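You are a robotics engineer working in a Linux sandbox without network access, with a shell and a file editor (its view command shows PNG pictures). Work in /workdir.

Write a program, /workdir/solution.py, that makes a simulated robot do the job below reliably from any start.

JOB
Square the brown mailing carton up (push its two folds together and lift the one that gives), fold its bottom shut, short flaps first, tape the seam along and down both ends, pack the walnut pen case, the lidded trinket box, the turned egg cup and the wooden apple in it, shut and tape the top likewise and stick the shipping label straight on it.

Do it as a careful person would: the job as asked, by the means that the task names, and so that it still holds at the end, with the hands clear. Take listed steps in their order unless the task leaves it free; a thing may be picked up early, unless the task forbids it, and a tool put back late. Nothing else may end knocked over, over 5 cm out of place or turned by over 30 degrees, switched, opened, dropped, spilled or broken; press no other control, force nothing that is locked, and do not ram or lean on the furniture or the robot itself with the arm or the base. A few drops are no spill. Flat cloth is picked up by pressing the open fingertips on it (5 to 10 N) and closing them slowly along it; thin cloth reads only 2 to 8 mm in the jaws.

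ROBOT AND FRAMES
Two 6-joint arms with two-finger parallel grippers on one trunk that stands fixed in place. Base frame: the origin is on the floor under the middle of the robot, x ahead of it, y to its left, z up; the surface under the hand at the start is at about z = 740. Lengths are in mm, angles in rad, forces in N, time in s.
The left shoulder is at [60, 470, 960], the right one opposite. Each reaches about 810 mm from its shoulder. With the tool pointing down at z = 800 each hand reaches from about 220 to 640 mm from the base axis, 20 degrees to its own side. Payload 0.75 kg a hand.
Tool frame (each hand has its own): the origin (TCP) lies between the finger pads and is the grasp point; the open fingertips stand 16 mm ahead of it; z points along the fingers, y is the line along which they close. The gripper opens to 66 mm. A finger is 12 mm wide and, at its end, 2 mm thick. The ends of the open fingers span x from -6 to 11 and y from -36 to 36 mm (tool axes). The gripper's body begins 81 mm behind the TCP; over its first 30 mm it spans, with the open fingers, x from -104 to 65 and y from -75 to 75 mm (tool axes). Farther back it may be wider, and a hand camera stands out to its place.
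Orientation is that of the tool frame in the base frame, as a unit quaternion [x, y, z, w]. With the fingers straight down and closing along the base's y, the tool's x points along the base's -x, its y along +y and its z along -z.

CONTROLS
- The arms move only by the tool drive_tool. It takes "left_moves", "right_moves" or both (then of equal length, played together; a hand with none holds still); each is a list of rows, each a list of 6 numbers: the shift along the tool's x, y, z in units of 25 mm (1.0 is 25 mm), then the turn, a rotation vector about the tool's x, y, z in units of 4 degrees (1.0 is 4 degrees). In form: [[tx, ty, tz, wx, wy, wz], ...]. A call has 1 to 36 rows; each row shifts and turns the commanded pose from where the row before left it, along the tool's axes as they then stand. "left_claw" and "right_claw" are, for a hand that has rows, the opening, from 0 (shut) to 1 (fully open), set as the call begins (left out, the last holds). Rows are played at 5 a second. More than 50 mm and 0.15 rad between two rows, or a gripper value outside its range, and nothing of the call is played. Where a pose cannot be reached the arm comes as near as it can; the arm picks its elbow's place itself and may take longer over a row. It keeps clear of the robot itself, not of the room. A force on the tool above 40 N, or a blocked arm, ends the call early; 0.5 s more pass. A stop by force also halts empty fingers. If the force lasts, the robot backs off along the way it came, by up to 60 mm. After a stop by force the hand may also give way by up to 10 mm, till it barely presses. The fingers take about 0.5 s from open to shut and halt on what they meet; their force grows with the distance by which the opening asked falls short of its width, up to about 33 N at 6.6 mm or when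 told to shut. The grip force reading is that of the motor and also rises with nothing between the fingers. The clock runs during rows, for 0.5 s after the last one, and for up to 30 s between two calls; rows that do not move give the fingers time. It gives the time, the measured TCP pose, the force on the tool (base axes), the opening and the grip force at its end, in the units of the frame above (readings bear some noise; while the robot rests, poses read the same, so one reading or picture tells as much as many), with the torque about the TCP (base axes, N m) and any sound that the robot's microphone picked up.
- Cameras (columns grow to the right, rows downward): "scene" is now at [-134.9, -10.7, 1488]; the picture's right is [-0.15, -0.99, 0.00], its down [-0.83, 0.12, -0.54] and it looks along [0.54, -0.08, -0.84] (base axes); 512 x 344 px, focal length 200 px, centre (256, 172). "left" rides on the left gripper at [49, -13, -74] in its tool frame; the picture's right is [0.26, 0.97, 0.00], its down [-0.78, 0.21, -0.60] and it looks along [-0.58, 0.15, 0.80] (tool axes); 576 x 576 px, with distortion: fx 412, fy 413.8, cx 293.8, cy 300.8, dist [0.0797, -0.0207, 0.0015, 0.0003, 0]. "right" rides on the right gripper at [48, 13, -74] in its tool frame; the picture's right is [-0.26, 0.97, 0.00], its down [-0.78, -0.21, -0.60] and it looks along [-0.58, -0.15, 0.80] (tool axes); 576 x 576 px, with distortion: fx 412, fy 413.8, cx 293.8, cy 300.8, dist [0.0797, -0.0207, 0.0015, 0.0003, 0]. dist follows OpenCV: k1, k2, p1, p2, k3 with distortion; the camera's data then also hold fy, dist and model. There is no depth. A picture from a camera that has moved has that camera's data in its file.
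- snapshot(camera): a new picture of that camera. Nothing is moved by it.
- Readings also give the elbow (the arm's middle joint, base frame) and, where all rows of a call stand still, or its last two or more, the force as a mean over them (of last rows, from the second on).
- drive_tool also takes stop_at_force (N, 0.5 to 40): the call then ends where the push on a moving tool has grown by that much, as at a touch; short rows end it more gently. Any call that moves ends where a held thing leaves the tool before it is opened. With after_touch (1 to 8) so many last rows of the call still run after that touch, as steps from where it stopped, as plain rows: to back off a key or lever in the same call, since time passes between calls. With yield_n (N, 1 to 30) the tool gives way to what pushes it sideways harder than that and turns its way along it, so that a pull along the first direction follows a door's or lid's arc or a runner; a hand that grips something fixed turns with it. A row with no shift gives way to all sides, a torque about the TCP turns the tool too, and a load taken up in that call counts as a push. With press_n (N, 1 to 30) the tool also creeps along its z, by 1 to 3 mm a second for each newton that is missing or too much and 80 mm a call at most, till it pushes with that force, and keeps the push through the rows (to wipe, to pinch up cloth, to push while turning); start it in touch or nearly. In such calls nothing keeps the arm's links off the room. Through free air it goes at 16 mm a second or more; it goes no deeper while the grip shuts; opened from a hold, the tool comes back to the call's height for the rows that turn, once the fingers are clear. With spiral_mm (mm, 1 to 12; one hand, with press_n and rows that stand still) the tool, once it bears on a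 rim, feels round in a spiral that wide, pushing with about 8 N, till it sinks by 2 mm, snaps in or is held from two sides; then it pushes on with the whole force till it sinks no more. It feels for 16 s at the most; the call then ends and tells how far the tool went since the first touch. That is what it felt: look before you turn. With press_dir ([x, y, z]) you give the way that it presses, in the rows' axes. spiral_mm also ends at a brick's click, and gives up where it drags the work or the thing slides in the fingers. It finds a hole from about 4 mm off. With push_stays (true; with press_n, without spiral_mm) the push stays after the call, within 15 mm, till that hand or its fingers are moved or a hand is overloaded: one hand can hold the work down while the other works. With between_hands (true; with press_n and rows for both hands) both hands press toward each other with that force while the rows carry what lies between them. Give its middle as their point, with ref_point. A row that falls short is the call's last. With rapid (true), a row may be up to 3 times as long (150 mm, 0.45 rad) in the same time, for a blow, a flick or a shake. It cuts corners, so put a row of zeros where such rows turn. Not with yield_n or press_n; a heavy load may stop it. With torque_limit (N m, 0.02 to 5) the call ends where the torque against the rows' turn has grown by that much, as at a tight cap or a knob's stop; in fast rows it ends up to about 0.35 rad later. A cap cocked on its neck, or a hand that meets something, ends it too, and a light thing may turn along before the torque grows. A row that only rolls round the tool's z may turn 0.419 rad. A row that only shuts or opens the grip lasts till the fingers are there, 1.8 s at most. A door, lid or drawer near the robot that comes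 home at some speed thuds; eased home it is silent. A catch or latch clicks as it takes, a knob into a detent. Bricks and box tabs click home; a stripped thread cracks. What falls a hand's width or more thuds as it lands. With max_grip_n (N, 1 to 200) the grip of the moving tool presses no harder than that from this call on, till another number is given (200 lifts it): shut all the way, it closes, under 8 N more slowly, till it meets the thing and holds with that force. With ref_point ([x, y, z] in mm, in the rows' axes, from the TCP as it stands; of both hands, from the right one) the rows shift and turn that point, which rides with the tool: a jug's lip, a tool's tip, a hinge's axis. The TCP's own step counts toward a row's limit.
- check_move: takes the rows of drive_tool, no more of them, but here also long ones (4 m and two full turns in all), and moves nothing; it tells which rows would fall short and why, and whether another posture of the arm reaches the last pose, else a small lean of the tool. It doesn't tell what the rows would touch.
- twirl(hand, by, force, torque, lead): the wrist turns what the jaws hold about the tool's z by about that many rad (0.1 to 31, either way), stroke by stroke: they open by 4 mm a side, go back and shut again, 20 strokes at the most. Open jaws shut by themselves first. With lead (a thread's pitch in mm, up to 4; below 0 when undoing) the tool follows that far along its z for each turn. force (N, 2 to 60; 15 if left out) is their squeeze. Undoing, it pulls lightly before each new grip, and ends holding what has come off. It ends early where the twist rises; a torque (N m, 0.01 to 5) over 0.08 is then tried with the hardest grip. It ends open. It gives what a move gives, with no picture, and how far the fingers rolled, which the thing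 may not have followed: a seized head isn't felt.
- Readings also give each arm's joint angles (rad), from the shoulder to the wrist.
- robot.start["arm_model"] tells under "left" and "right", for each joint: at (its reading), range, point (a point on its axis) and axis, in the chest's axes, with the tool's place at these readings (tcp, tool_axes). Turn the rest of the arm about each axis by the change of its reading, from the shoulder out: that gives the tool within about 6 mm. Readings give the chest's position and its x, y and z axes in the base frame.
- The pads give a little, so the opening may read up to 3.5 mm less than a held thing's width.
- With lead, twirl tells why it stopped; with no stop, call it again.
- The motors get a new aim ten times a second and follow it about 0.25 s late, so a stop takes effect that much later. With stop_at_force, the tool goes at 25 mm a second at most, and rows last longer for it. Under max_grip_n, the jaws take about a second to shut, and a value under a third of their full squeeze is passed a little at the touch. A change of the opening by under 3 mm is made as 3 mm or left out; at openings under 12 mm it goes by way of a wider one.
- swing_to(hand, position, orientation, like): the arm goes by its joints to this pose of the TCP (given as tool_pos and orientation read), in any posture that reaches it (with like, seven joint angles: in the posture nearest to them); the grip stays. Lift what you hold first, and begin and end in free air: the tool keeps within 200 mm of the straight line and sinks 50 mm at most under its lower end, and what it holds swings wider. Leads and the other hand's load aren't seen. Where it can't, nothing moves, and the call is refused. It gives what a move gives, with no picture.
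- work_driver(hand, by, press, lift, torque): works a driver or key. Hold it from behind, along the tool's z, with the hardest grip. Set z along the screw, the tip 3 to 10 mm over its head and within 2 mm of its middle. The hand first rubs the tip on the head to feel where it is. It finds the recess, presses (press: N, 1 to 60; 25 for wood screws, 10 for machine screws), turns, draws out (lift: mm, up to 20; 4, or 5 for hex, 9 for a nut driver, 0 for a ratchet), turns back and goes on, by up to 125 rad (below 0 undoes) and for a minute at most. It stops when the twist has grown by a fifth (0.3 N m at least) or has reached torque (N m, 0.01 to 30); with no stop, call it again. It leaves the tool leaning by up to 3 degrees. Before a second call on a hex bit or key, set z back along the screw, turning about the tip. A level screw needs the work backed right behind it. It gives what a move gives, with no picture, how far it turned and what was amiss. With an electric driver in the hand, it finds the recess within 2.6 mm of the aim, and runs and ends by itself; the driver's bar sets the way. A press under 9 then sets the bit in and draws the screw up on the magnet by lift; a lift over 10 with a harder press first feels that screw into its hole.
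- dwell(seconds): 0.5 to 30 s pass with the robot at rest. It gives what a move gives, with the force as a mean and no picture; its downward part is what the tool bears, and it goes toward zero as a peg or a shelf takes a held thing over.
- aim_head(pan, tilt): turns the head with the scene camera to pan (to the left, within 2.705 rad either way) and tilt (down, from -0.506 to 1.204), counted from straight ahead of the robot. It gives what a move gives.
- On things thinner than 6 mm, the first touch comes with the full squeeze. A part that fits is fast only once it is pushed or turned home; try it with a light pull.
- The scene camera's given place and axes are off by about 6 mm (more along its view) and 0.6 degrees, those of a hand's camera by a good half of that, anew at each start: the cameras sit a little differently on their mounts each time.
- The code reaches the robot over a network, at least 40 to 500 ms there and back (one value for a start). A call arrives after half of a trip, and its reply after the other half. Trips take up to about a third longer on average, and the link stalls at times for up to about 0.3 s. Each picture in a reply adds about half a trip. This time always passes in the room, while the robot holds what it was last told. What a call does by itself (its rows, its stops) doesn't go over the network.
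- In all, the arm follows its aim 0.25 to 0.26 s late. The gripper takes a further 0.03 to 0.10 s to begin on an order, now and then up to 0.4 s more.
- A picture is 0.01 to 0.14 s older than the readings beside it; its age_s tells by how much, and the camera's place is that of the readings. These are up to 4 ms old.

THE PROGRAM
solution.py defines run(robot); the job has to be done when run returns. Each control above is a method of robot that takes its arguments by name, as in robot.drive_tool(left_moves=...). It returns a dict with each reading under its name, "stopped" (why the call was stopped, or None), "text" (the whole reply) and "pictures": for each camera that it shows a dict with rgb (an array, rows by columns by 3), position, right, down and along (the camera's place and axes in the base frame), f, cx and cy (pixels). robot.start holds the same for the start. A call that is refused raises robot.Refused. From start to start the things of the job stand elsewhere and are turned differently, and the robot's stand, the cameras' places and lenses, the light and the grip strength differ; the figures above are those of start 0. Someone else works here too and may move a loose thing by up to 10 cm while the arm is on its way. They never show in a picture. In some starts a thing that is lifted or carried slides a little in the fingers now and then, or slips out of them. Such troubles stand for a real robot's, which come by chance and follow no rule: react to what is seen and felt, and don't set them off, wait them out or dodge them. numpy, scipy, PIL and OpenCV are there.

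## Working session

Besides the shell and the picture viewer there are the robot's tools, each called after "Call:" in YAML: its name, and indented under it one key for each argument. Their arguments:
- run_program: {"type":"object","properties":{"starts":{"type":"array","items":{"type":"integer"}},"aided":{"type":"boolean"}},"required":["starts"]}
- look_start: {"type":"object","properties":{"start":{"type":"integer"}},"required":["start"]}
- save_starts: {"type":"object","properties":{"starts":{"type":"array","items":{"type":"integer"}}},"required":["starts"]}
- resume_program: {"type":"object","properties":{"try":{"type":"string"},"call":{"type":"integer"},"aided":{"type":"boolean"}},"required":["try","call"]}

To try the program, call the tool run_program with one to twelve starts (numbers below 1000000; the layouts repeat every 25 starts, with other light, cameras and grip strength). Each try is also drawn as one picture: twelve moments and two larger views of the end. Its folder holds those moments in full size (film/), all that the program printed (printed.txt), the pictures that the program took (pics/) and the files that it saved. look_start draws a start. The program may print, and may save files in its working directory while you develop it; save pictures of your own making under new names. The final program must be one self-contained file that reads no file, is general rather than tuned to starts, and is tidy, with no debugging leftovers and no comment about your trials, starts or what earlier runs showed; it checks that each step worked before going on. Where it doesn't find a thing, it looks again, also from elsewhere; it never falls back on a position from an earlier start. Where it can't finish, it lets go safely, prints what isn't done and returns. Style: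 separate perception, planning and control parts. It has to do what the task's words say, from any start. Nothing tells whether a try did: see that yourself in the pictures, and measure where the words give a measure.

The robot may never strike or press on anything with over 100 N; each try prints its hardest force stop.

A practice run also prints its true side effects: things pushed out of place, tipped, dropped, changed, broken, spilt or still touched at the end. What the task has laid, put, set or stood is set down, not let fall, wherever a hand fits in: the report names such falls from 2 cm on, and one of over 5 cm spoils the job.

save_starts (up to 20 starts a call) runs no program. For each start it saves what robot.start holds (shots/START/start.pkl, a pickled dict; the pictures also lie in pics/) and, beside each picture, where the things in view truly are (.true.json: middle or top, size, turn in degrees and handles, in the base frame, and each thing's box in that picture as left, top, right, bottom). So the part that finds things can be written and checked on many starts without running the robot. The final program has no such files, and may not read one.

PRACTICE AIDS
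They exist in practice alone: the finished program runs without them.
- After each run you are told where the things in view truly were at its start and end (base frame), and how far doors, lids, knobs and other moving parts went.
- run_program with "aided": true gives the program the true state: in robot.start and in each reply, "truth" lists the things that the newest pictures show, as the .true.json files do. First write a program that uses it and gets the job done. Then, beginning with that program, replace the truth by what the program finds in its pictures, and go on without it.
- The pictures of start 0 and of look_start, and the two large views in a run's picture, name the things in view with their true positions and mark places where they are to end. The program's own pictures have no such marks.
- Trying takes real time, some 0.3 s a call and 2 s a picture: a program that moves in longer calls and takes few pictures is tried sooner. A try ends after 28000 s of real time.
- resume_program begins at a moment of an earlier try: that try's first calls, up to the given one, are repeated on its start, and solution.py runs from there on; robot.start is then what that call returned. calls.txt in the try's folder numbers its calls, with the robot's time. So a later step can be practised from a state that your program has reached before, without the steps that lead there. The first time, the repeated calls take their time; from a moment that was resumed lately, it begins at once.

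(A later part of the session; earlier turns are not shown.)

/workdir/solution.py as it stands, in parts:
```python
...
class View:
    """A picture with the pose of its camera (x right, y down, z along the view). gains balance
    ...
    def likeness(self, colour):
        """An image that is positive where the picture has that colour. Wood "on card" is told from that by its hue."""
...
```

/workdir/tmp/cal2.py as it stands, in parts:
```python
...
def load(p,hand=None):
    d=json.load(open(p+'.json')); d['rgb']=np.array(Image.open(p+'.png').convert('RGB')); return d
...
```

```bash
cd /workdir && cat src/34_finding.py src/30_camera.py
```

```text
# ======================================================================================
# Perception: finding things
# ======================================================================================

WORK_AREA = np.array([[120.0, -850.0], [760.0, 520.0]])


def placed_looks(looks, pose):
    return {colour: [pose(points) for points in solids] for colour, solids in looks.items()}


def mean_under(image, mask):
    """The image's mean under the mask, for each place of that."""
    return cv2.matchTemplate(image, np.float32(mask / max(mask.sum(), 1)), cv2.TM_CCORR)


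def search(view, looks, guess, yaws, area, avoid, least_seen=0.6):
    """Yields, best first, the poses at which looks match the picture, and how well (up to 1). They
    differ from guess by a shift within area and a turn about the vertical by one of yaws. What
    is hidden doesn't count against a pose, as long as the share least_seen is in view."""
    points = guess(np.concatenate(sum(looks.values(), [])))
    z, extent = points[:, 2].mean(), np.linalg.norm(points - guess.p, axis=1).max()
    cell = np.clip(extent / 30, 2.0, 5.0)
    half = int((1.5 * extent + 20) / cell)
    low, high = np.array(area[0]) - half * cell, np.array(area[1]) + half * cell
    blocked, seen = view.from_above(avoid, z, low, high, cell)
    seen = np.float32(seen & (blocked == 0))
    layers = {colour: seen * view.from_above(np.clip(2 * view.likeness(colour), -1, 1), z, low, high, cell)[0]
              for colour in looks}
    rim, matches = np.ones((2 * int(9 / cell) + 1,) * 2, np.uint8), []
    for yaw in yaws:
        match = 0
        for colour, solids in placed_looks(looks, Pose(guess.p, rz(yaw) @ guess.R)).items():
            rays = [points - view.pose.p for points in solids]
            shadows = [view.pose.p + ray * (z - view.pose.p[2]) / np.minimum(ray[:, 2:], -1) for ray in rays]
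            inside = filled((2 * half + 1,) * 2, [(s - guess.p)[:, 1::-1] / cell + half for s in shadows])
            around = cv2.dilate(inside, rim, iterations=2) - cv2.dilate(inside, np.ones((3, 3)))
            within, without = (mean_under(layers[colour], mask)
                               / np.maximum(mean_under(seen, mask), least_seen) ** 0.7 for mask in (inside, around))
            match += np.minimum((within - without) / 2, np.minimum(within, -without) + 0.25) / len(looks)
        matches.append(match)
    best, turns = np.max(matches, axis=0), np.argmax(matches, axis=0)
    while best.max() > -1:
        peak = np.unravel_index(best.argmax(), best.shape)
        yield Pose([*(area[0] + cell * np.array(peak)), guess.p[2]], rz(yaws[turns[peak]]) @ guess.R), best[peak]
        cv2.circle(best, (int(peak[1]), int(peak[0])), int(extent / cell), -1.0, -1)


def fit_outlines(views, model, start, spread, slack, others=()):
    """Fits the numbers x, of which model(x) gives looks, to the views. slack (mm) is how far
    the first guess may be off; others are solids whose neighbourhood is left out. Returns x,
    its uncertainty, and the share of the expected outline that was found in place."""
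    start, avoid = np.r_[start, 0.0], [view.covered(others) for view in views]
    images, x = [{colour: view.likeness(colour) for colour in model(start[:-1])} for view in views], start
    for reach in (slack, slack / 2, slack / 4, 0):
        looks, outlines = model(x[:-1]), []
        middle = np.concatenate(sum(looks.values(), [])).mean(axis=0)
        for view, image, mask in zip(views, images, avoid):
            pixels = reach * view.focal[0] / np.linalg.norm(middle - view.pose.p) + (4 if view.hand else 2)
            noise = max(pixels / 4, 1.5 if view.hand else 0.5)
            outlines += [(Outline(view, solids, mask).snap(image[colour], pixels), colour, noise)
                         for colour, solids in looks.items()]

        def misses(x):    # the last number is how much the head's blur shrinks an outline
            looks = model(x[:-1])
            return np.concatenate([(o.misses(looks[colour]) - x[-1] * (o.view.hand is None)) / noise
                                   for o, colour, noise in outlines])

        x, error = robust_fit(misses, x, [*spread, 1.0], 1.0, start, rounds=3)
    expected = sum(outline.expected for outline, _, _ in outlines)
    return x[:-1], error[:-1], np.sum(np.abs(misses(x)) < 2) / max(expected, 8)


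def near(pose, distance):
    return pose.p[:2] + [[-distance], [distance]]


def find_on_table(view, looks, symmetry, guess=None, others=(), facing=0.0, sure=1.05):
    """The pose of something that stands on the table, or None. It is sought near guess, if that is given, else
    all over the table, turned by at most a right angle from facing, where it has to match better than sure."""

    def fitted(pose):
        x, error, found = fit_outlines([view], lambda x: placed_looks(looks, on_table(*x)), [*pose.p[:2], pose.yaw],
                                       [15, 15, 0.15 if symmetry else 1e-6], 8, others)
        return (on_table(*x), found) if found > 0.3 and max(error[:2]) < 5 else (pose, 0.0)

    step, avoid, finds = 6 * DEG * bool(symmetry), view.covered(others), [(0.0, None)]
    if guess is None:
        guess, area, steps, least_seen = on_table(450, -150, facing), WORK_AREA, np.arange(-15, 15), 0.8
    else:
        unmoved, found = fitted(guess)
        if found > 0.6:
            return unmoved
        area, steps, least_seen = near(guess, 130), np.arange(-8, 9), 0.4
    for rough, match in itertools.islice(search(view, looks, guess, np.unique(steps * step), area, avoid, least_seen), 6):
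        if match > 0.2:
            pose, match = next(search(view, looks, rough, np.unique(np.arange(-2, 3) * step / 2), near(rough, 20),
                                      avoid, least_seen), (rough, 0))
            pose, found = fitted(pose)
            finds.append((match + found / 2, pose))
    merit, pose = max(finds, key=lambda find: find[0])
    return pose if merit > (sure if area is WORK_AREA else 0.8) else None


def find_on_card(view, thing, guess, others):
    """The pose of a thing that has fallen onto the flat carton or into the open one, or None."""
    looks = {f"{colour} on card": solids for colour, solids in placed_looks(thing.looks, Pose(3 * CARD * Z)).items()}
    pose = find_on_table(view, looks, thing.symmetry, guess and on_table(*guess.p[:2], guess.yaw), others)
    return pose and pose.shifted(3 * CARD * Z)


def find_on_edge(view, others):
    """The pose of the tape gun if it stands on one of its edges, or None."""
    for sure, rest in itertools.product((0.9, 0.75, 0.6), GUN_ON_EDGE):
        looks = placed_looks({colour: solids[:1] for colour, solids in GUN.looks.items()}, rest)
        pose = find_on_table(view, looks, GUN.symmetry, others=others, sure=sure)
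        if pose:
            return pose @ rest
    return None


def is_gone(view, looks):
    """Whether the view shows little of a thing's first colour where its looks should be."""
    colour, solids = next(iter(looks.items()))
    inside = cv2.erode(view.covered(solids), np.ones((9, 9))) > view.hidden
    return inside.sum() > 300 and np.mean(view.likeness(colour)[inside] > 0) < 0.3


def fit_held(views, looks, tool, held, others=()):
    """The pose on the tool of a thing that may have slid or turned between the fingers, or None."""

    def changed(x):
        return (held @ Pose([x[0], 0, x[1]])).turned(x[2] * Y, FINGERTIP * Z)

    fits = []
    for slides, turns in (([0], range(-32, 33, 8)), (range(-20, 111, 20), range(-104, 57, 8))):
        fits += [fit_outlines(views, lambda x: placed_looks(looks, tool @ changed(x)), [slid, sunk, turned * DEG],
                              [10, 12, 0.25], 6, others) for slid in slides for sunk in (0, -12) for turned in turns]
        x, error, found = max(fits, key=lambda fit: fit[2])
        if found > 0.6:
            break
    return changed(x) if found > 0.34 and max(error[:2]) < 3 else None


def fit_carton(views, carton, others=(), loose=(), slack=16.0):
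    """The carton as the views show it, near the given one, or None. Of its flaps, the loose
    ones may stand at other angles, and so may its walls as long as neither end is shut."""

    def changed(x):
        flaps = carton.flaps.copy()
        flaps[0, list(loose)] = x[4:]
        return Carton(Pose([*x[:2], carton.pose.p[2]], rz(x[2]) @ carton.pose.R), x[3], flaps).resting()

    start = np.r_[carton.pose.p[:2], 0, carton.lean, carton.flaps[0, list(loose)]]
    shears = carton.lean > 2 * FLAT_LEAN and carton.flaps[:, 0].max() < 80 * DEG
    spread = [slack, slack, 0.15, 0.008 * slack if shears else 1e-6] + [0.3] * len(loose)

    def fit(start):
        return fit_outlines(views, lambda x: {"card": list(changed(x).boxes())}, start, spread, slack, others)

    best = fit(start)
    for k in range(4, len(start)):
        other = max((fit(np.r_[best[0][:k], angle * DEG, best[0][k + 1:]]) for angle in range(88, -89, -22)),
                    key=lambda each: each[2])
        best = other if other[2] > best[2] + 0.025 else best
    x, error, found = best
    return changed(x) if found > 0.55 and max(error[:2]) < 4 else None


def find_carton(view, shapes, others=()):
    """The carton, shaped and resting like one of the given ones but up to a hand's length from it."""
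    best, top = None, 0.4
    for carton in shapes:
        pose, match = next(search(view, {"card": list(carton.placed(Pose()).boxes())}, carton.pose,
                                  np.arange(-8, 9) * 5 * DEG, near(carton.pose, 150), view.covered(others)), (None, 0))
        if match > top:
            best, top = carton.placed(pose), match
    return best


def find_table(view):
    """The corners (x, y) of the blue table top."""
    low, cell = np.array([100.0, -1000.0]), 8.0
    layer, seen = view.from_above(view.likeness("table"), TABLE, low, [900, 700], cell)
    blue = cv2.morphologyEx(((layer > 0) & seen).astype(np.uint8), cv2.MORPH_OPEN, np.ones((3, 3)))
    count, labels, stats, _ = cv2.connectedComponentsWithStats(blue)
    large = [k for k in range(1, count) if stats[k, cv2.CC_STAT_AREA] > 0.15 * stats[1:, cv2.CC_STAT_AREA].max()]
    if not large:
        raise Failed("the table isn't to be seen")
    return cv2.boxPoints(cv2.minAreaRect((low + cell * np.argwhere(np.isin(labels, large))).astype(np.float32)))


def taped_share(view, carton, points):
    """The share of those points on the carton's seam that the view shows to be more orange or
    more shiny than the card on both sides. Points that it doesn't show are taken on trust."""
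    pixels = view.project(carton.pose(np.array(points)[:, None] + np.outer([-9, 9, -46, 46], Y)))
    seen = np.all(view.holds(pixels) & (view.sample(view.hidden, pixels) == 0), axis=1)
    warmth, brightness = (view.sample(image, pixels) for image in (view.warmth, view.brightness))
    shine = np.maximum(brightness[:, :2] / brightness[:, 2:].mean(axis=1, keepdims=True) - 1, 0)
    return np.mean(((warmth[:, :2] + 0.3 * shine).min(axis=1) > warmth[:, 2:].mean(axis=1) + 0.025) | ~seen)
# ======================================================================================
# Perception: cameras and outlines
# ======================================================================================


class View:
    """A picture with the pose of its camera (x right, y down, z along the view). gains balance
    the camera's colours; hidden marks the pixels that aren't to be trusted."""

    def __init__(self, picture, hand=None, motor=None, gains=1.0):
        self.rgb = np.asarray(picture["rgb"])
        self.hand, self.motor = hand, motor
        u, _, v = np.linalg.svd(np.column_stack([picture[k] for k in ("right", "down", "along")]))
        self.pose = Pose(picture["position"], u @ v)
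        self.focal = np.array([picture["f"], picture.get("fy", picture["f"])], float)
        self.centre = np.array([picture["cx"], picture["cy"]]) - 0.5
        self.dist = np.array(picture.get("dist", np.zeros(5)), float)
        self.size = np.array(self.rgb.shape[1::-1])
        self.hidden = np.zeros(self.rgb.shape[:2], np.uint8)
        self.balance(gains)

    def balance(self, gains):
        self.smooth = cv2.GaussianBlur((self.rgb * gains).astype(np.float32), (0, 0), 0.7)
        red, green, blue = cv2.split(self.smooth)
        total = red + green + blue + 20
        self.warmth, self.greenness = (red - blue) / total, (green - (red + blue) / 2) / total
        self.brightness = total / 395

    def likeness(self, colour):
        """An image that is positive where the picture has that colour. Wood "on card" is told from that by its hue."""
        warm, green, bright = self.warmth, self.greenness, self.brightness
        if colour.endswith(" on card"):
            hue = green - 0.075 * warm if colour.startswith("pale") else -green - 0.03 * warm
            return np.minimum(self.likeness(colour.split()[0]), cv2.GaussianBlur(hue, (0, 0), 1.5 if self.hand else 0.5) / 0.007)
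        return {"card": lambda: (warm - 0.075) / 0.1,
                "table": lambda: -(warm + 0.02) / 0.04,
                "red": lambda: np.minimum((-green - 0.07) / 0.08, (warm - 0.14) / 0.1),
                "tape": lambda: np.minimum((warm - 0.2) / 0.08, (green + 0.3) / 0.1),
                "purple": lambda: np.minimum((-green - 0.04) / 0.04, (0.2 - warm) / 0.06),
                "orange": lambda: np.minimum((warm - 0.15) / 0.1, (green + 0.08) / 0.04),
                "walnut": lambda: np.minimum((warm - 0.03) / 0.08, (green + 0.05) / 0.03),
                "pale": lambda: np.minimum.reduce([(warm - 0.035) / 0.05, (0.2 - warm) / 0.05,
                                                   (green + 0.02) / 0.03, (bright - 0.6) / 0.2]),
                "white": lambda: np.minimum((bright - 1.15) / 0.5, (0.1 - warm) / 0.05)}[colour]()

    def hide(self, balls):
        """Marks what balls (x, y, z, radius) cover as hidden."""
        local = (balls[:, :3] - self.pose.p) @ self.pose.R
        distance = np.linalg.norm(local, axis=1)
        ahead = local[:, 2] > 0.35 * distance
        radii = self.focal[0] * balls[ahead, 3] * distance[ahead] / local[ahead, 2] ** 2 + 2
        for pixel, radius in zip(self.project(balls[ahead, :3]), radii):
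            cv2.circle(self.hidden, tuple(np.round(pixel).astype(int).tolist()), int(radius), 1, -1)

    def hide_fingers(self, tool, gap):
        """Marks the fingers of the hand that carries the camera as hidden."""
        for side in (-1, 1):
            pixels = self.project(tool((FINGER + Y * gap / 2) * [1, side, 1]))
            self.hidden |= filled(self.hidden.shape, [pixels])

    def project(self, points, pose=None):
        pose = pose or self.pose
        local = (np.asarray(points, float) - pose.p) @ pose.R
        xy = np.clip(local[..., :2] / np.maximum(local[..., 2:], 1.0), -3, 3)
        x, y = xy[..., 0], xy[..., 1]
        k1, k2, p1, p2, _ = self.dist
        r = np.minimum(x * x + y * y, 2.0)
        gain = 1 + k1 * r + k2 * r * r
        bent = np.stack([x * gain + 2 * p1 * x * y + p2 * (r + 2 * x * x),
                         y * gain + p1 * (r + 2 * y * y) + 2 * p2 * x * y], axis=-1)
        return bent * self.focal + self.centre

    def rays(self, pixels):
        pixels = np.asarray(pixels, float)
        flat = ((pixels - self.centre) / self.focal).reshape(-1, 1, 2)
        xy = cv2.undistortPoints(flat, np.eye(3), self.dist).reshape(pixels.shape)
        return np.concatenate([xy, np.ones_like(xy[..., :1])], axis=-1) @ self.pose.R.T

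    def at_height(self, pixels, z):
        rays = self.rays(pixels)
        return self.pose.p + rays * ((z - self.pose.p[2]) / rays[..., 2:])

    def holds(self, pixels, margin=0):
        return np.all((pixels >= margin) & (pixels <= self.size - 1 - margin), axis=-1)

    def sample(self, image, pixels):
        pixels = np.asarray(pixels, np.float32)
        grid = pixels.reshape(-1, 1, 2) if pixels.ndim == 2 else pixels
        values = cv2.remap(image, grid, None, cv2.INTER_LINEAR, borderMode=cv2.BORDER_REPLICATE)
        return values[:, 0] if pixels.ndim == 2 else values

    def covered(self, solids):
        """The mask of the pixels that convex solids (arrays of points) cover."""
        ahead = [points[self.ahead(points)] for points in solids]
        return filled(self.hidden.shape, [self.project(points) for points in ahead if len(points)])

    def ahead(self, points):
        """The indices of a solid's points that lie before the camera; of a box, all or none."""
        indices = np.flatnonzero((points - self.pose.p) @ self.pose.R[:, 2] > 20)
        return indices[:len(indices) * (len(indices) >= 8)]

    def from_above(self, image, z, low, high, cell):
        """The image as it lies on the plane at height z, rows along x, and where it is seen."""
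        x, y = np.meshgrid(np.arange(low[0], high[0], cell), np.arange(low[1], high[1], cell),
                           indexing="ij")
        points = np.stack([x, y, np.full_like(x, z)], axis=-1)
        pixels = self.project(points)
        seen = self.holds(pixels) & ((points - self.pose.p) @ self.pose.R[:, 2] > 20)
        return self.sample(image, pixels), seen & (self.sample(self.hidden, pixels) == 0)


def filled(shape, point_sets):
    """A mask with the convex hull of each set of pixels filled."""
    mask = np.zeros(shape, np.uint8)
    for pixels in point_sets:
        cv2.fillConvexPoly(mask, cv2.convexHull(np.round(pixels * 8).astype(np.int32)), 1, shift=3)
    return mask


class Outline:
    """Points on the common outline of convex solids in one view, and where the picture has
    them. Points that are hidden, or that lie in the mask avoid, are left out."""

    def __init__(self, view, solids, avoid=0):
        self.view, corners, rows, middles = view, np.concatenate(solids), [], []
        step, first = 2.5 if view.hand is None else 7.0, 0
        for points in solids:
            ahead = view.ahead(points)
            if len(ahead):
                local = (points[ahead] - view.pose.p) @ view.pose.R
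                flat = (local[:, :2] / local[:, 2:] * view.focal).astype(np.float32)
                hull = cv2.convexHull(flat, returnPoints=False).ravel()
                lengths = np.linalg.norm(flat[hull] - flat[np.roll(hull, 1)], axis=1)
                counts = np.minimum(np.diff(np.round(np.r_[0, np.cumsum(lengths)] / step)), 60).astype(int)
                for i, j, count in zip(ahead[hull], ahead[np.roll(hull, 1)], counts):
                    rows += [(first + i, first + j, (n + 0.5) / count) for n in range(count)]
                    middles += [points.mean(axis=0)] * count
            first += len(points)
        self.rows = np.array(rows).reshape(-1, 3)
        self.pixels = self.normals = np.zeros((0, 2))
        if rows:
            points = self.points(solids)
            self.pixels = view.project(points)
            ahead = points + 0.01 * np.subtract(*corners[self.rows[:, :2].astype(int).T])
            normals = (view.project(ahead) - self.pixels)[:, ::-1] * [1, -1]
            normals *= np.sign(np.sum((self.pixels - view.project(middles)) * normals, axis=1))[:, None]
            self.normals = normals / (np.linalg.norm(normals, axis=1)[:, None] + 1e-9)
            taken = view.covered([thickened(points) for points in solids]) | view.hidden | avoid
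            free = view.holds(self.pixels, 4)
            for distance in (1.7, 0.6 * step + 1, step + 1):
                free &= view.sample(taken, np.round(self.pixels + distance * self.normals)) == 0
            self.keep(free)
        self.expected = len(self.rows)

    def keep(self, chosen):
        self.rows, self.pixels = self.rows[chosen], self.pixels[chosen]
        self.normals = self.normals[chosen]

    def points(self, solids):
        corners, share = np.concatenate(solids), self.rows[:, 2:]
        first, second = self.rows[:, :2].astype(int).T
        return corners[first] * (1 - share) + corners[second] * share

    def snap(self, image, reach, inside=0.0, outside=0.0):
        """Moves each point to the image's step within reach; drops those that have none."""
        if len(self.rows):
            self.pixels, found = find_steps(self.view, image, self.pixels, self.normals, reach,
                                            inside, outside)
            self.keep(found)
        return self

    def misses(self, solids, camera=None):
        gap = self.view.project(self.points(solids), camera) - self.pixels
        return np.sum(gap * self.normals, axis=1)


def thickened(points):
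    """A box's corners with more points along its edges, which the lens bends."""
    if len(points) != 8:
        return points
    first, second = points[np.array(BOX_EDGES).T]
    return np.concatenate([first + (second - first) * share for share in np.linspace(0, 1, 4)])


def find_steps(view, image, pixels, normals, reach, inside, outside):
    """Along each normal, the steepest fall from above inside to below outside."""
    pace = 0.25 if view.hand is None else 0.5
    steps = np.arange(-reach - 8 * pace, reach + 8.01 * pace, pace)
    values = view.sample(image, pixels[:, None] + steps[None, :, None] * normals[:, None])
    fall = values[:, 6:-10] - values[:, 10:-6]
    score = np.where((values[:, :-16] > inside) & (values[:, 16:] < outside), fall, 0)
    best, each = score.argmax(axis=1), np.arange(len(pixels))
    found = (score[each, best] > 0.15) & (best > 0) & (best < fall.shape[1] - 1)
    best = np.clip(best, 1, fall.shape[1] - 2)
    before, at, after = (fall[each, best + k] for k in (-1, 0, 1))
    fine = np.clip(0.5 * (before - after) / np.minimum(before - 2 * at + after, -1e-6), -1, 1)
    return pixels + normals * (steps[8:-8][best] + pace * fine)[:, None], found


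def robust_fit(misses, start, spread, scale, centre=None, rounds=4):
    """Gauss-Newton fit that discounts misses beyond scale, with a prior of the given spread."""
    x, spread = np.array(start, float), np.asarray(spread, float)
    centre = x.copy() if centre is None else centre
    for _ in range(rounds):
        r = misses(x)
        J = np.column_stack([(misses(x + 1e-3 * step) - r) * 1e3 for step in np.diag(spread)])
        weight = 1 / (1 + (r / scale) ** 2)
        information = J.T @ (J * weight[:, None]) + np.eye(len(x)) * 4
        x -= spread * np.linalg.solve(information, J.T @ (r * weight) + 4 * (x - centre) / spread)
    return x, 2 * spread * np.sqrt(np.diag(np.linalg.inv(information)))
```

```bash
cd /workdir && cat tools/mock.py; cat runs/092_start165/log.txt | cut -c1-200 | head -40; ls runs/092_start165 runs/092_start165/pics
```

```text
"""kinematic stand-in with perfect perception: mock.py [-v] layouts..  checks planning, rows and unplanned collisions"""
import sys,pickle,glob,time,traceback,os
exec(compile(''.join(open(f).read() for f in sorted(glob.glob('/workdir/src/*.py'))),'/workdir/solution.py','exec'))
np.set_printoptions(precision=1, suppress=True, linewidth=220)
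V='-v' in sys.argv; L=pickle.load(open('/workdir/tmp/lay2.pkl','rb')); LAST=os.environ.get('LAST'); JIT=int(os.environ.get('JIT',0))
class Mock:
    class Refused(Exception): pass
    def __init__(s,lay):
        s.q=dict(lay['q']); s.gap={h:66. for h in HANDS}; s.A={h:Arm(h) for h in HANDS}; s.t=s.n=s.pics=0; s.start=s.rep(); s.cpu=time.process_time(); s.most=0
    def rep(s):
        r=dict(stopped=None,text='',time=s.t,heard='rip')
        for h in HANDS:
            P=s.A[h].tool(s.q[h]); r[h+'_tool_pos']=P.p; r[h+'_orientation']=Rotation.from_matrix(P.R).as_quat(); r[h+'_joint angles']=np.insert(s.q[h],2,0); r[h+'_finger_gap']=s.gap[h]; r[h+'_force']=-s.cell.body.hands[h].push if hasattr(s,'cell') else [0,0,0]
        return r
    def drive_tool(s,**a):
        n=set(); s.n+=1
        for h in HANDS:
            if h+'_moves' not in a: continue
            assert 1<=len(a[h+'_moves'])<=36; n.add(len(a[h+'_moves'])); hand=s.cell.body.hands[h]; s.q[h]=hand.goal.copy()
            if hand.point.any() and abs(hand.push[2]+5.5)<1e-6 and s.cell.carton.pose.inverse()(hand.aim(hand.point))[0]<-112: s.q[h]=hand.arm.joints(hand.aim.shifted(-12*Z),hand.q)-hand.arm.offsets
            if h+'_claw' in a:
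                s.gap[h]=a[h+'_claw']*66
                if s.gap[h]==0:
                    f=sys._getframe(1); names=[]
                    while f: names.append(f.f_code.co_name); name=f.f_locals.get('name') if f.f_code.co_name=='grip_on' else locals().get('name'); f=f.f_back
                    if 'claw' in names: s.gap[h]=THINGS[name].width-1 if 'grip_on' in names else 0 if 'take_label' in names else 3
            for r in a[h+'_moves']: assert np.linalg.norm(r[:3])<=2 and np.linalg.norm(r[3:])*4*DEG<=.15
        assert len(n)==1; s.t+=.2*n.pop()+.5
        f=sys._getframe(1); names=[]
        while f: names.append(f.f_code.co_name); f=f.f_back
        return dict(s.rep(),heard='snap') if 'cut' in names else s.rep()
    def swing_to(s,hand,position,orientation,like): s.q[hand]=np.delete(like,2); s.t+=3; s.n+=1; return s.rep()
    def aim_head(s,**k): return s.rep()
    def dwell(s,**k): return s.rep()
def where():
    f,out=sys._getframe(2),[]
    while f and len(out)<2:
        if f.f_code.co_name not in('follow','move','press','travel','go','alone','trace','<lambda>','<dictcomp>'): out.append('%s:%d'%(f.f_code.co_name,f.f_lineno))
        f=f.f_back
    return '<'.join(out)
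where2=lambda:' '.join(f.name for f in traceback.extract_stack())
find_on_table=lambda v,l,s,g=None,*a:g if s<4 else None
_follow=Body.follow; SEEN=set()
def follow(b,paths,claws=None,*a,**k):
    cell=b.robot.cell; n=max(map(len,paths.values())); w=where()
    for i in range(0,n,2):
        B={h:arm_balls(h.arm,paths[h][min(i,len(paths[h])-1)] if h in paths else h.q,hand_balls((claws or {}).get(h,h.gap) or h.gap,h.carried)) for h in b.hands.values()}
        hits=[('arms',ball_gap(*B.values())+4)]
        for h in paths:
            hits+=[(h.name+' '+nm,Room(THINGS[nm].blocks_at(p)).clearance(B[h])+3) for nm,p in cell.things.items() if not(nm=='label' and 'take_label' in w+where2() or nm=='pen case' and 'rake' in w)]+[(h.name+' fixture',Room(cell.fixtures).clearance(B[h])+3),(h.name+' limit',100*(h.arm.spare(paths[h][min(i,len(paths[h])-1)])+.01))]
        for h in paths:
            if h.held and h.held[0] in ITEMS:
                q=paths[h][min(i,len(paths[h])-1)]; B[h]=np.r_[arm_balls(h.arm,q,hand_balls(h.gap)),dots((h.arm.tool(q)@h.held[1])(THINGS[h.held[0]].skin))]
                hits=[x for x in hits if x[0]!=h.name+' label']+[(h.name+' label (real, '+h.held[0]+')',Room(THINGS['label'].blocks_at(cell.things['label'])).clearance(B[h])-2)]
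        for nm,c in hits:
            if c<0 and (nm,w) not in SEEN: SEEN.add((nm,w)); print('   HIT',nm,round(c),w)
    if b.right in paths and b.right.held and b.right.held[0]=='tape gun' and 'begin' in w+'begin'*('lay_gun' in w and sys._getframe(1).f_code.co_name=='travel'):
        gz=max(abs(b.right.arm.tool(q).R[2,2]) for q in paths[b.right])
        if V or gz>.66: print('   gz %.2f'%gz,len(paths[b.right]),w)
    return _follow(b,paths,claws,*a,**k)
Body.follow=follow
def calibrate_(c):
    body=c.body; lay=body.robot.lay; flat=lay['F']
    body.follow({hand: joint_path(hand.arm, [hand.q, PARKED[name]]) for name, hand in body.hands.items()})
    if JIT:
        for h in body.hands.values(): h.arm.errors=np.clip(RNG.normal(size=12),-1.8,1.8)*ERROR_SPREAD
    c.carton,c.table=lying_carton(flat,FLAT_LEAN),lay['table']
def sight(c,name,view,anywhere=False):
    c.things.setdefault(name,c.body.robot.lay['T'][name]); return True
def track(c,*h,**k):
    c.body.robot.pics+=1+len(h)+len(c.parked()); return c.carton
Cell.calibrate,Cell.sight,Cell.track=calibrate_,sight,track
def view(e,h=None): e.body.robot.pics+=1; return 1
is_gone=lambda *a:False; Cell.has_slid=lambda *a:False; Eyes.view=view; taped_share=lambda *a:1
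if os.path.exists('/workdir/tools/mock_more.py'): exec(open('/workdir/tools/mock_more.py').read())
_mv=Planner.moving
def mv(p,*a,**k):
    t=time.process_time(); r=_mv(p,*a,**k)
    if V: print('   moving',r and [(w.arm.name, round(w.room), w.detail.p[:2].round().tolist(), round(np.arccos(-w[1].R[2, 2]) / DEG)) for w in r], '%.1fs' % (time.process_time()-t))
    return r
Planner.moving=mv
_rk=Planner.raking
def rk(p,*a):
    r=_rk(p,*a)
    if 'approach' in where(): print('   rake',r and (round(r[0].room),round(np.arccos(-r[0][1].R[2,2])/DEG),round((r[0].detail[-1].yaw-r[0].detail[0].yaw)/DEG)))
    return r
Planner.raking=rk
_pw=plan_workplace
def plan_workplace(*a):
    t=time.process_time(); r=_pw(*a); print('   workplace',[(*p.p[:2].round().astype(int).tolist(),round(p.yaw/DEG)) for p in r[0]] or 'as is 0',r[2],'%.0fs'%(time.process_time()-t)); return r
for s in [int(a) for a in sys.argv[1:] if a[0]!='-'] or range(25):
    RNG=np.random.default_rng(s+100*JIT); lay=dict(L[s]); J=lambda v:on_table(*(np.array(v)+(JIT>0)*RNG.normal(size=3)*[2,2,.01]))
    lay['F']=J(lay['flat']); lay['T']={n:J(v) for n,v in lay['things'].items()}; m=Mock(lay); m.lay=lay; job=Job(m); m.cell=job.cell; SEEN.clear(); t0=time.process_time(); print('LAYOUT',s,flush=True)
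    for what,step in job.steps():
        t=time.process_time()
        try: stepper(job,step)
        except Failed as e:
            print('  FAILED',what,':',e,'@',' > '.join('%s:%d'%(f.name,f.lineno) for f in traceback.extract_tb(sys.exc_info()[2])[1:]),flush=True); TILES.append(picture(job.cell)); cv2.putText(TILES[-1],'%d %s'%(s,what),(2,14),0,.5,(0,0,0),1); break
        if V: print('  ',what,'calls',m.n,'t%.0f cpu %.0f'%(m.t,time.process_time()-t),flush=True)
        if what==LAST: break
    else: print('  OK calls',m.n,'pics',m.pics,'t %.0f cpu %.0f'%(m.t,time.process_time()-t0),flush=True)
if TILES:
    sys.path.append('/workdir/tools'); from mont import mont; mont(TILES[:12],'/workdir/tmp/m.png',3,1)
0 STEP 0 look round t0
1 t5 calibrate:2207<look_round:3178 | l [ 330.3  328.  1187.3] lag [ 1.9 -2.3  0.4] F [ 3 -2  2] push [0. 0. 0.] gap 66.0 | r [ 311.3 -473.2 1182.6] lag [1.8 2.6 1. ] F [ 4 -1  2] push [0. 0. 0.] gap 
3 snap scene 
5 snap scene 
7 snap scene 
7 PRINT Trouble with the step 'look round': the flat carton isn't to be seen.
7   at attempt:3258 > look_round:3178 > calibrate:2215
7 PRINT failed at call 7
10 t14 calibrate:2207<look_round:3178 | l [ 331.7  326.7 1184. ] lag [ 0.5 -1.   3.7] F [-3  0 -2] push [0. 0. 0.] gap 66.0 | r [ 311.9 -471.3 1180. ] lag [1.2 0.7 3.6] F [-2  1 -2] push [0. 0. 0.] ga
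12 snap scene 
14 snap scene 
16 snap scene 
16 PRINT Trouble with the step 'look round': the flat carton isn't to be seen.
16   at attempt:3258 > look_round:3178 > calibrate:2215
16 PRINT failed at call 16
19 t24 calibrate:2207<look_round:3178 | l [ 332.4  326.6 1184.2] lag [-0.2 -0.9  3.5] F [0 0 1] push [0. 0. 0.] gap 66.0 | r [ 312.8 -471.5 1180.9] lag [0.3 0.9 2.7] F [0 1 0] push [0. 0. 0.] gap 66.0
21 snap scene 
23 snap scene 
25 snap scene 
25 PRINT Trouble with the step 'look round': the flat carton isn't to be seen.
25   at attempt:3258 > look_round:3178 > calibrate:2215
25 PRINT failed at call 25
28 t33 calibrate:2207<look_round:3178 | l [ 332.5  326.4 1184.3] lag [-0.3 -0.7  3.4] F [-1  0 -1] push [0. 0. 0.] gap 66.0 | r [ 313.  -471.5 1181.1] lag [0.1 0.9 2.5] F [0 0 0] push [0. 0. 0.] gap 6
30 snap scene 
32 snap scene 
34 snap scene 
34 PRINT Trouble with the step 'look round': the flat carton isn't to be seen.
34   at attempt:3258 > look_round:3178 > calibrate:2215
34 PRINT failed at call 34
37 t42 calibrate:2207<look_round:3178 | l [ 332.7  326.3 1184.6] lag [-0.5 -0.6  3.1] F [1 0 0] push [0. 0. 0.] gap 66.0 | r [ 313.1 -471.5 1181. ] lag [-0.   0.9  2.6] F [0 0 0] push [0. 0. 0.] gap 6
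39 snap scene 
41 snap scene 
43 snap scene 
43 PRINT Trouble with the step 'look round': the flat carton isn't to be seen.
43   at attempt:3258 > look_round:3178 > calibrate:2215
43 PRINT failed at call 43
46 t52 calibrate:2207<look_round:3178 | l [ 332.5  326.4 1184.5] lag [-0.3 -0.7  3.2] F [-1 -1 -2] push [0. 0. 0.] gap 66.0 | r [ 313.2 -471.5 1180.8] lag [-0.1  0.9  2.8] F [-1  0 -1] push [0. 0. 0.]
48 snap scene 
50 snap scene 
52 snap scene 
runs/092_start165:
calls.txt
ck_00_0000.pkl
film
film.png
log.txt
parent.json
pics
printed.txt
rec.pkl
solution.py

runs/092_start165/pics:
000_left.json
000_left.png
000_right.json
000_right.png
000_scene.json
000_scene.png
004_scene.json
004_scene.png
006_scene.json
006_scene.png
008_scene.json
008_scene.png
014_scene.json
014_scene.png
016_scene.json
016_scene.png
018_scene.json
018_scene.png
023_scene.json
023_scene.png
025_scene.json
025_scene.png
027_scene.json
027_scene.png
032_scene.json
032_scene.png
034_scene.json
034_scene.png
036_scene.json
036_scene.png
041_scene.json
041_scene.png
043_scene.json
043_scene.png
045_scene.json
045_scene.png
050_scene.json
050_scene.png
052_scene.json
052_scene.png
054_scene.json
054_scene.png
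059_scene.json
059_scene.png
061_scene.json
061_scene.png
063_scene.json
063_scene.png
068_scene.json
068_scene.png
070_scene.json
070_scene.png
072_scene.json
072_scene.png
```

```bash
cd /workdir && cat > tmp/a1.py <<'E'
exec(open('solution.py').read())
import json
def pic(f):
    j=json.load(open(f+'.json')); j['rgb']=cv2.imread(f+'.png')[:,:,::-1]; return j
ims=[]
for n in ('004','006'):
    v=View(pic('runs/092_start165/pics/%s_scene'%n))
    l=np.clip(v.likeness('card')*100+128,0,255).astype(np.uint8)
    ims.append(np.hstack([v.rgb[:,:,::-1],cv2.cvtColor(l,cv2.COLOR_GRAY2BGR)]))
cv2.imwrite('tmp/m.png',cv2.resize(np.vstack(ims),None,fx=1.5,fy=1.5))
E
python3 tmp/a1.py; grep -n "class Eyes" -A42 src/50_control.py; cat src/32_calibration.py | sed -n 1,200p | grep -n "def colour_gains" -A22; cat ex/dev.py
```

```text
238:class Eyes:
239-    """Takes pictures, corrected for what is known of each camera, with the robot masked out."""
240-
241-    def __init__(self, body):
242-        self.body, self.gains, self.head_error = body, {}, Pose()
243-
244-    def view(self, hand=None):
245-        """A view from a hand's camera, or from the head's."""
246-        name = hand.name if hand else "scene"
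247-        picture = self.body.robot.snapshot(camera=name)["pictures"][name]
248-        view = View(picture, hand and hand.name, hand and hand.motor.copy(), self.gains.get(name, 1.0))
249-        if hand:
250-            motor = hand.arm.joints(view.pose @ CAMERA_MOUNT[name].inverse(), hand.motor)
251-            if motor is not None and np.max(np.abs(motor - hand.motor)) < 0.03:
252-                view.motor = motor
253-            view.pose = camera_pose(hand.arm, view.motor)
254-            view.hide_fingers(view.pose @ hand.arm.mount.inverse(), hand.gap)
255-        else:
256-            view.pose = view.pose @ self.head_error
257-        for other in self.body.hands.values():
258-            if other is not hand:
259-                view.hide(other.balls())
260-        return view
261-
262-
9:def colour_gains(views, flat):
10-    """The gains that give the flat carton its known colour in a camera's views."""
11-    spots = flat([[x, y, 8] for x in range(-80, 221, 20) for y in range(-100, 101, 20)])
12-    colours = []
13-    for view in views:
14-        pixels = view.project(spots)
15-        pixels = pixels[view.holds(pixels) & (view.sample(view.hidden, pixels) == 0)]
16-        if len(pixels):
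17-            colours.append(view.sample(view.rgb.astype(np.float32), pixels))
18-    return CARD_COLOUR / np.median(np.concatenate(colours), axis=0)
19-
20-
21-def head_error(view, flat):
22-    """The head camera's true pose, relative to the one that it is said to have."""
23-    said, boxes, x = view.pose, flat(FLAT_BOXES), np.zeros(6)
24-
25-    def error(x):
26-        return Pose(x[:3], turn(x[3:]))
27-
28-    for reach in (7, 4, 2, 2):
29-        outline = Outline(view, boxes).snap(view.likeness("card"), reach)
30-        x, _ = robust_fit(lambda x: outline.misses(boxes, said @ error(x)), x,
31-                          [5, 5, 6] + [0.6 * DEG] * 3, reach / 4, np.zeros(6))


# ---------------------------------------------------------------- development harness
import pickle, os, sys, json, time, glob, traceback
np.set_printoptions(precision=1, suppress=True, linewidth=220)
DEV = dict(src=None, call=0, stop=None, last=None, quiet=False)
class _P(pickle.Pickler):
    def persistent_id(s, o):
        if isinstance(o, Tap): return 'TAP'
        return o.__name__ if isinstance(o, type) and globals().get(o.__name__) is o else None
class _U(pickle.Unpickler):
    def persistent_load(s, n): return globals()[n]
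def dump(o, path):
    with open(path, 'wb') as f: _P(f).dump(o)
def undump(path): return _U(open(path, 'rb')).load()
def rundir(k):
    a, _, b = str(k).partition('_'); return glob.glob('/workdir/runs/%03d_start%s' % (int(a), b or '*'))[0]
def chain(k):
    """[(folder, first own call, last call used)] from the oldest on"""
    out, upto = [], 10 ** 9
    while k is not None:
        d = rundir(k); m = json.load(open(d + '/parent.json')); out.insert(0, (d, m['call'], upto)); k, upto = m['src'], min(upto, m['call'])
    return out
def records(k):
    R = {}
    for d, a, b in chain(k):
        with open(d + '/rec.pkl', 'rb') as f:
            while True:
                try: r = pickle.load(f)
                except Exception: break
                if r[0] <= b: R[r[0]] = r[1:]
    return R
def packed(rep):
    rep = dict(rep)
    if rep.get('pictures'): rep['pictures'] = {k: dict(p, rgb=cv2.imencode('.png', np.asarray(p['rgb']), [cv2.IMWRITE_PNG_COMPRESSION, 1])[1]) for k, p in rep['pictures'].items()}
    return rep
def unpacked(rep):
    rep = dict(rep)
    if rep.get('pictures'): rep['pictures'] = {k: dict(p, rgb=cv2.imdecode(p['rgb'], 1)) for k, p in rep['pictures'].items()}
    return rep
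class Ended(BaseException): pass
LOGF = None
def log(*a):
    global LOGF
    if DEV['quiet']: return
    LOGF = LOGF or open('log.txt', 'w')
    print(TAP.n, *a, file=LOGF, flush=True)
class Tap:
    def __init__(s, robot, rec):
        s.r, s.rec, s.n, s.T, s.t, s.W = robot, rec, 0, {}, 0, Pose(); s.Refused = robot.Refused
        s.start = unpacked(rec[0][2]) if rec else robot.start; s.f = open('rec.pkl', 'wb'); s.note(s.start); s.warned = 0
        if not rec: pickle.dump((0, 'start', {}, packed(s.start)), s.f)
    def note(s, rep):
        s.t = rep.get('time', s.t)
        for t in rep.get('truth') or []: s.T[t['name'].replace('brown mailing carton', 'c').strip()] = dict(t, n=s.n)
    def __getattr__(s, k):
        if k.startswith('__'): raise AttributeError(k)
        def f(**a):
            if s.n < DEV['call']:
                s.n += 1; name, args, rep = s.rec[s.n]
                same = name == k and set(args) == set(a) and all(np.shape(a[x]) == np.shape(args[x]) and (isinstance(a[x], str) or np.allclose(a[x], args[x], atol=.02)) for x in a)
                if not same:
                    print('REPLAY DIVERGES at', s.n, name, k); raise Ended
                if isinstance(rep, str): raise s.Refused(rep)
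                rep = unpacked(rep)
            else:
                if DEV['stop'] and s.n >= DEV['stop']: raise Ended
                try: rep = getattr(s.r, k)(**a)
                except s.Refused as e:
                    s.n += DEV.get('refused_counts', 1); log('REFUSED', k, e); pickle.dump((s.n, k, a, str(e)), s.f); raise
                s.n += 1; pickle.dump((s.n, k, a, packed(rep)), s.f); s.f.flush()
            s.note(rep)
            if rep.get('stopped'): log('STOP', rep['stopped'])
            elif k != 'snapshot':
                for l in rep.get('text', '').split('\n'):
                    if l and 'joints allow' not in l and 'stops so far' not in l and not l.startswith(('time', 'left_', 'right_', 'chest', 'head pan')): log('TEXT', l[:160])
            else: log('snap', a['camera'], angles())
            return rep
        return f
def angles():
    return ' '.join('%s=%.0f' % (''.join(w[0] for w in k.split()[1:]), t['now']) for k, t in sorted(TAP.T.items()) if 'now' in t and k[:2] == 'c ' and t['n'] == TAP.n)
def where():
    f, out = sys._getframe(2), []
    while f and len(out) < 2:
        if f.f_code.co_name not in ('follow', 'move', 'press', 'w', 'travel', 'go', 'alone', '<listcomp>', '<dictcomp>', '<genexpr>', '<lambda>'): out.append('%s:%d' % (f.f_code.co_name, f.f_lineno))
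        f = f.f_back
    return '<'.join(out)
def wrap_(cls, name, after):
    old = getattr(cls, name) if cls else globals()[name]
    def w(*a, **k):
        t = time.process_time()
        try: r = old(*a, **k)
        except Failed as e:
            after(e, time.process_time() - t, *a, **k); raise
        after(r, time.process_time() - t, *a, **k); return r
    setattr(cls, name, w) if cls else globals().__setitem__(name, w)
def _follow(r, t, b, paths, *a, **k):
    log('t%.0f' % TAP.t, where(), *['| %s %s lag %s F %s push %s gap %.1f' % (h.name[0], h.pose(h.point), h.lag, np.round(h.force).astype(int), h.push, h.gap) for h in paths])
TRUE = {'tape gun': 'red tape gun', 'label': 'shipping label', 'trinket box': 'lidded trinket box', 'apple': 'wooden apple', 'pen case': 'walnut pen case', 'egg cup': 'turned egg cup'}
def _sight(r, t, c, name, view, *a, **k):
    T = TAP.T.get(TRUE[name]); P = c.things.get(name); e = ''
    if T and P and r is True:
        Q = TAP.W @ Pose(T['centre'], rz((T['yaw'] + 90 * (name == 'label')) * DEG)); s = THINGS[name].symmetry
        e = 'err %s %.1f age %d' % ((P.p - Q.p)[:2], wrap(P.yaw - Q.yaw, s) / DEG if s else 0, TAP.n - T['n'])
    log('SIGHT', name, view.hand, r, P and P.p[:2], P and round(P.yaw / DEG), e, '%.1fs' % t)
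def carton_error(c):
    mine = np.array([b.pose.p for b in c.blocks()[::3]]); e = []
    for k in ('c', 'c right wall', 'c back wall', 'c left wall'):
        T = TAP.T.get(k)
        if T and T['n'] >= TAP.n - 3:
            d = mine - TAP.W(T['centre']); e.append(d[np.linalg.norm(d, axis=1).argmin()])
    T = TAP.T.get('c')
    return 'err %s spread %.1f yaw %.1f' % (np.mean(e, 0), np.abs(e - np.mean(e, 0)).max(), wrap(c.pose.yaw - TAP.W.yaw - T['yaw'] * DEG, np.pi) / DEG) if e and T else ''
def _track(r, t, c, *h, **k):
    if isinstance(r, Failed): return log('TRACK FAILED', where())
    log('TRACK', where(), r.pose.p, 'yaw %.1f lean %.1f' % (r.pose.yaw / DEG, r.lean / DEG), np.round(r.flaps[0] / DEG), carton_error(r), '%.1fs' % t)
def _cal(r, t, c):
    if isinstance(r, Failed): return
    T = TAP.T.get('c')
    if T: TAP.W = c.carton.place @ on_table(*T['centre'][:2], T['yaw'] * DEG).inverse()
    log('CAL', c.carton.place.p, c.carton.pose.yaw / DEG, 'W', TAP.W([400, -150, 740]) - [400, -150, 740], TAP.W.yaw / DEG, c.eyes.head_error.p, c.table.tolist(), '%.1fs' % t)
    for h in c.body.hands.values(): log('CAL', h.name, h.arm.errors[:6] / DEG, h.arm.errors[6:9])
wrap_(Body, 'follow', _follow); wrap_(Cell, 'sight', _sight); wrap_(Cell, 'track', _track); wrap_(Cell, 'calibrate', _cal)
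wrap_(None, 'calibrate', lambda r, t, *a: log('CALMISS', np.round(r[1], 1).tolist()))
wrap_(None, 'plan_workplace', lambda r, t, *a: log('WORKPLACE', r if isinstance(r, Failed) else ([(p.p[:2], round(p.yaw / DEG)) for p in r[0]], r[2]), '%.1fs' % t))
wrap_(Planner, 'way', lambda r, t, p, what, *a, **k: where().count('ways:') or not what or log('WAY', what, r if isinstance(r, Failed) else 'room %.0f cost %.0f %s' % (r.room, r.cost, r.arm.name)))
wrap_(Planner, 'moving', lambda r, t, *a, **k: log('MOVING', r and [(w.arm.name, round(w.room), w.detail.p[:2], round(np.arccos(-w[1].R[2, 2]) / DEG)) for w in r], '%.1fs' % t))
wrap_(None, 'is_gone', lambda r, t, *a: log('GONE', r))
wrap_(None, 'smooth_label', lambda r, t, c: log('LABEL', r, c.label and (c.carton.pose.inverse() @ c.label).p, c.label and (c.label.yaw - c.carton.pose.yaw) / DEG))
wrap_(None, 'fit_held', lambda r, t, v, l, tool, held, *a: log('HELD', r and (r.p - held.p, turn_vector(r.R @ held.R.T) / DEG), '%.1fs' % t))
_print = print
def print(*a, **k):
    _print(*a, **k)
    if 'file' not in k and 'TAP' in globals():
        log('PRINT', *a)
        if sys.exc_info()[0]: log('  at', ' > '.join('%s:%d' % (f.name, f.lineno) for f in traceback.extract_tb(sys.exc_info()[2]) if f.name != 'w'))
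def run(robot):
    global TAP, JOB
    rec = records(DEV['src']) if DEV['src'] else None
    json.dump(dict(src=DEV['src'], call=DEV['call']), open('parent.json', 'w'))
    TAP = Tap(robot, rec); first = 0
    cks = sorted((int(f.split('_')[-1][:-4]), f) for d, a, b in (chain(DEV['src']) if rec else []) for f in glob.glob(d + '/ck_*.pkl') if a <= int(f.split('_')[-1][:-4]) <= min(b, DEV.get('frm', DEV['call'])))
    if cks:
        TAP.n = cks[-1][0]; what, JOB, TAP.T, TAP.W, TAP.t = undump(cks[-1][1]); first = [w for w, _ in JOB.steps()].index(what)
        new = Job(TAP)
        for get in (lambda j: j, lambda j: j.cell, lambda j: j.cell.body, lambda j: j.cell.left, lambda j: j.cell.right, lambda j: j.cell.eyes):
            for k, v in vars(get(new)).items(): vars(get(JOB)).setdefault(k, v)
    else: JOB = Job(TAP)
    steps = JOB.steps()
    try:
        for i in range(first, len(steps)):
            what, step = steps[i]
            if TAP.n >= DEV['call']: dump((what, JOB, TAP.T, TAP.W, TAP.t), 'ck_%02d_%04d.pkl' % (i, TAP.n))
            log('STEP', i, what, 't%.0f' % TAP.t)
            if not JOB.do(what, step):
                print('Not done from', what, 'call', TAP.n); return
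            if what == DEV['last']: break
    except Ended: pass
    print('ended at call', TAP.n)
_recover = Job.recover
def recover(job, *a):
    DEV['tries'] = DEV.get('tries', 0) - 1
    print('failed at call', TAP.n)
    if DEV['tries'] < 0: raise Ended
    return _recover(job, *a)
Job.recover = recover
```

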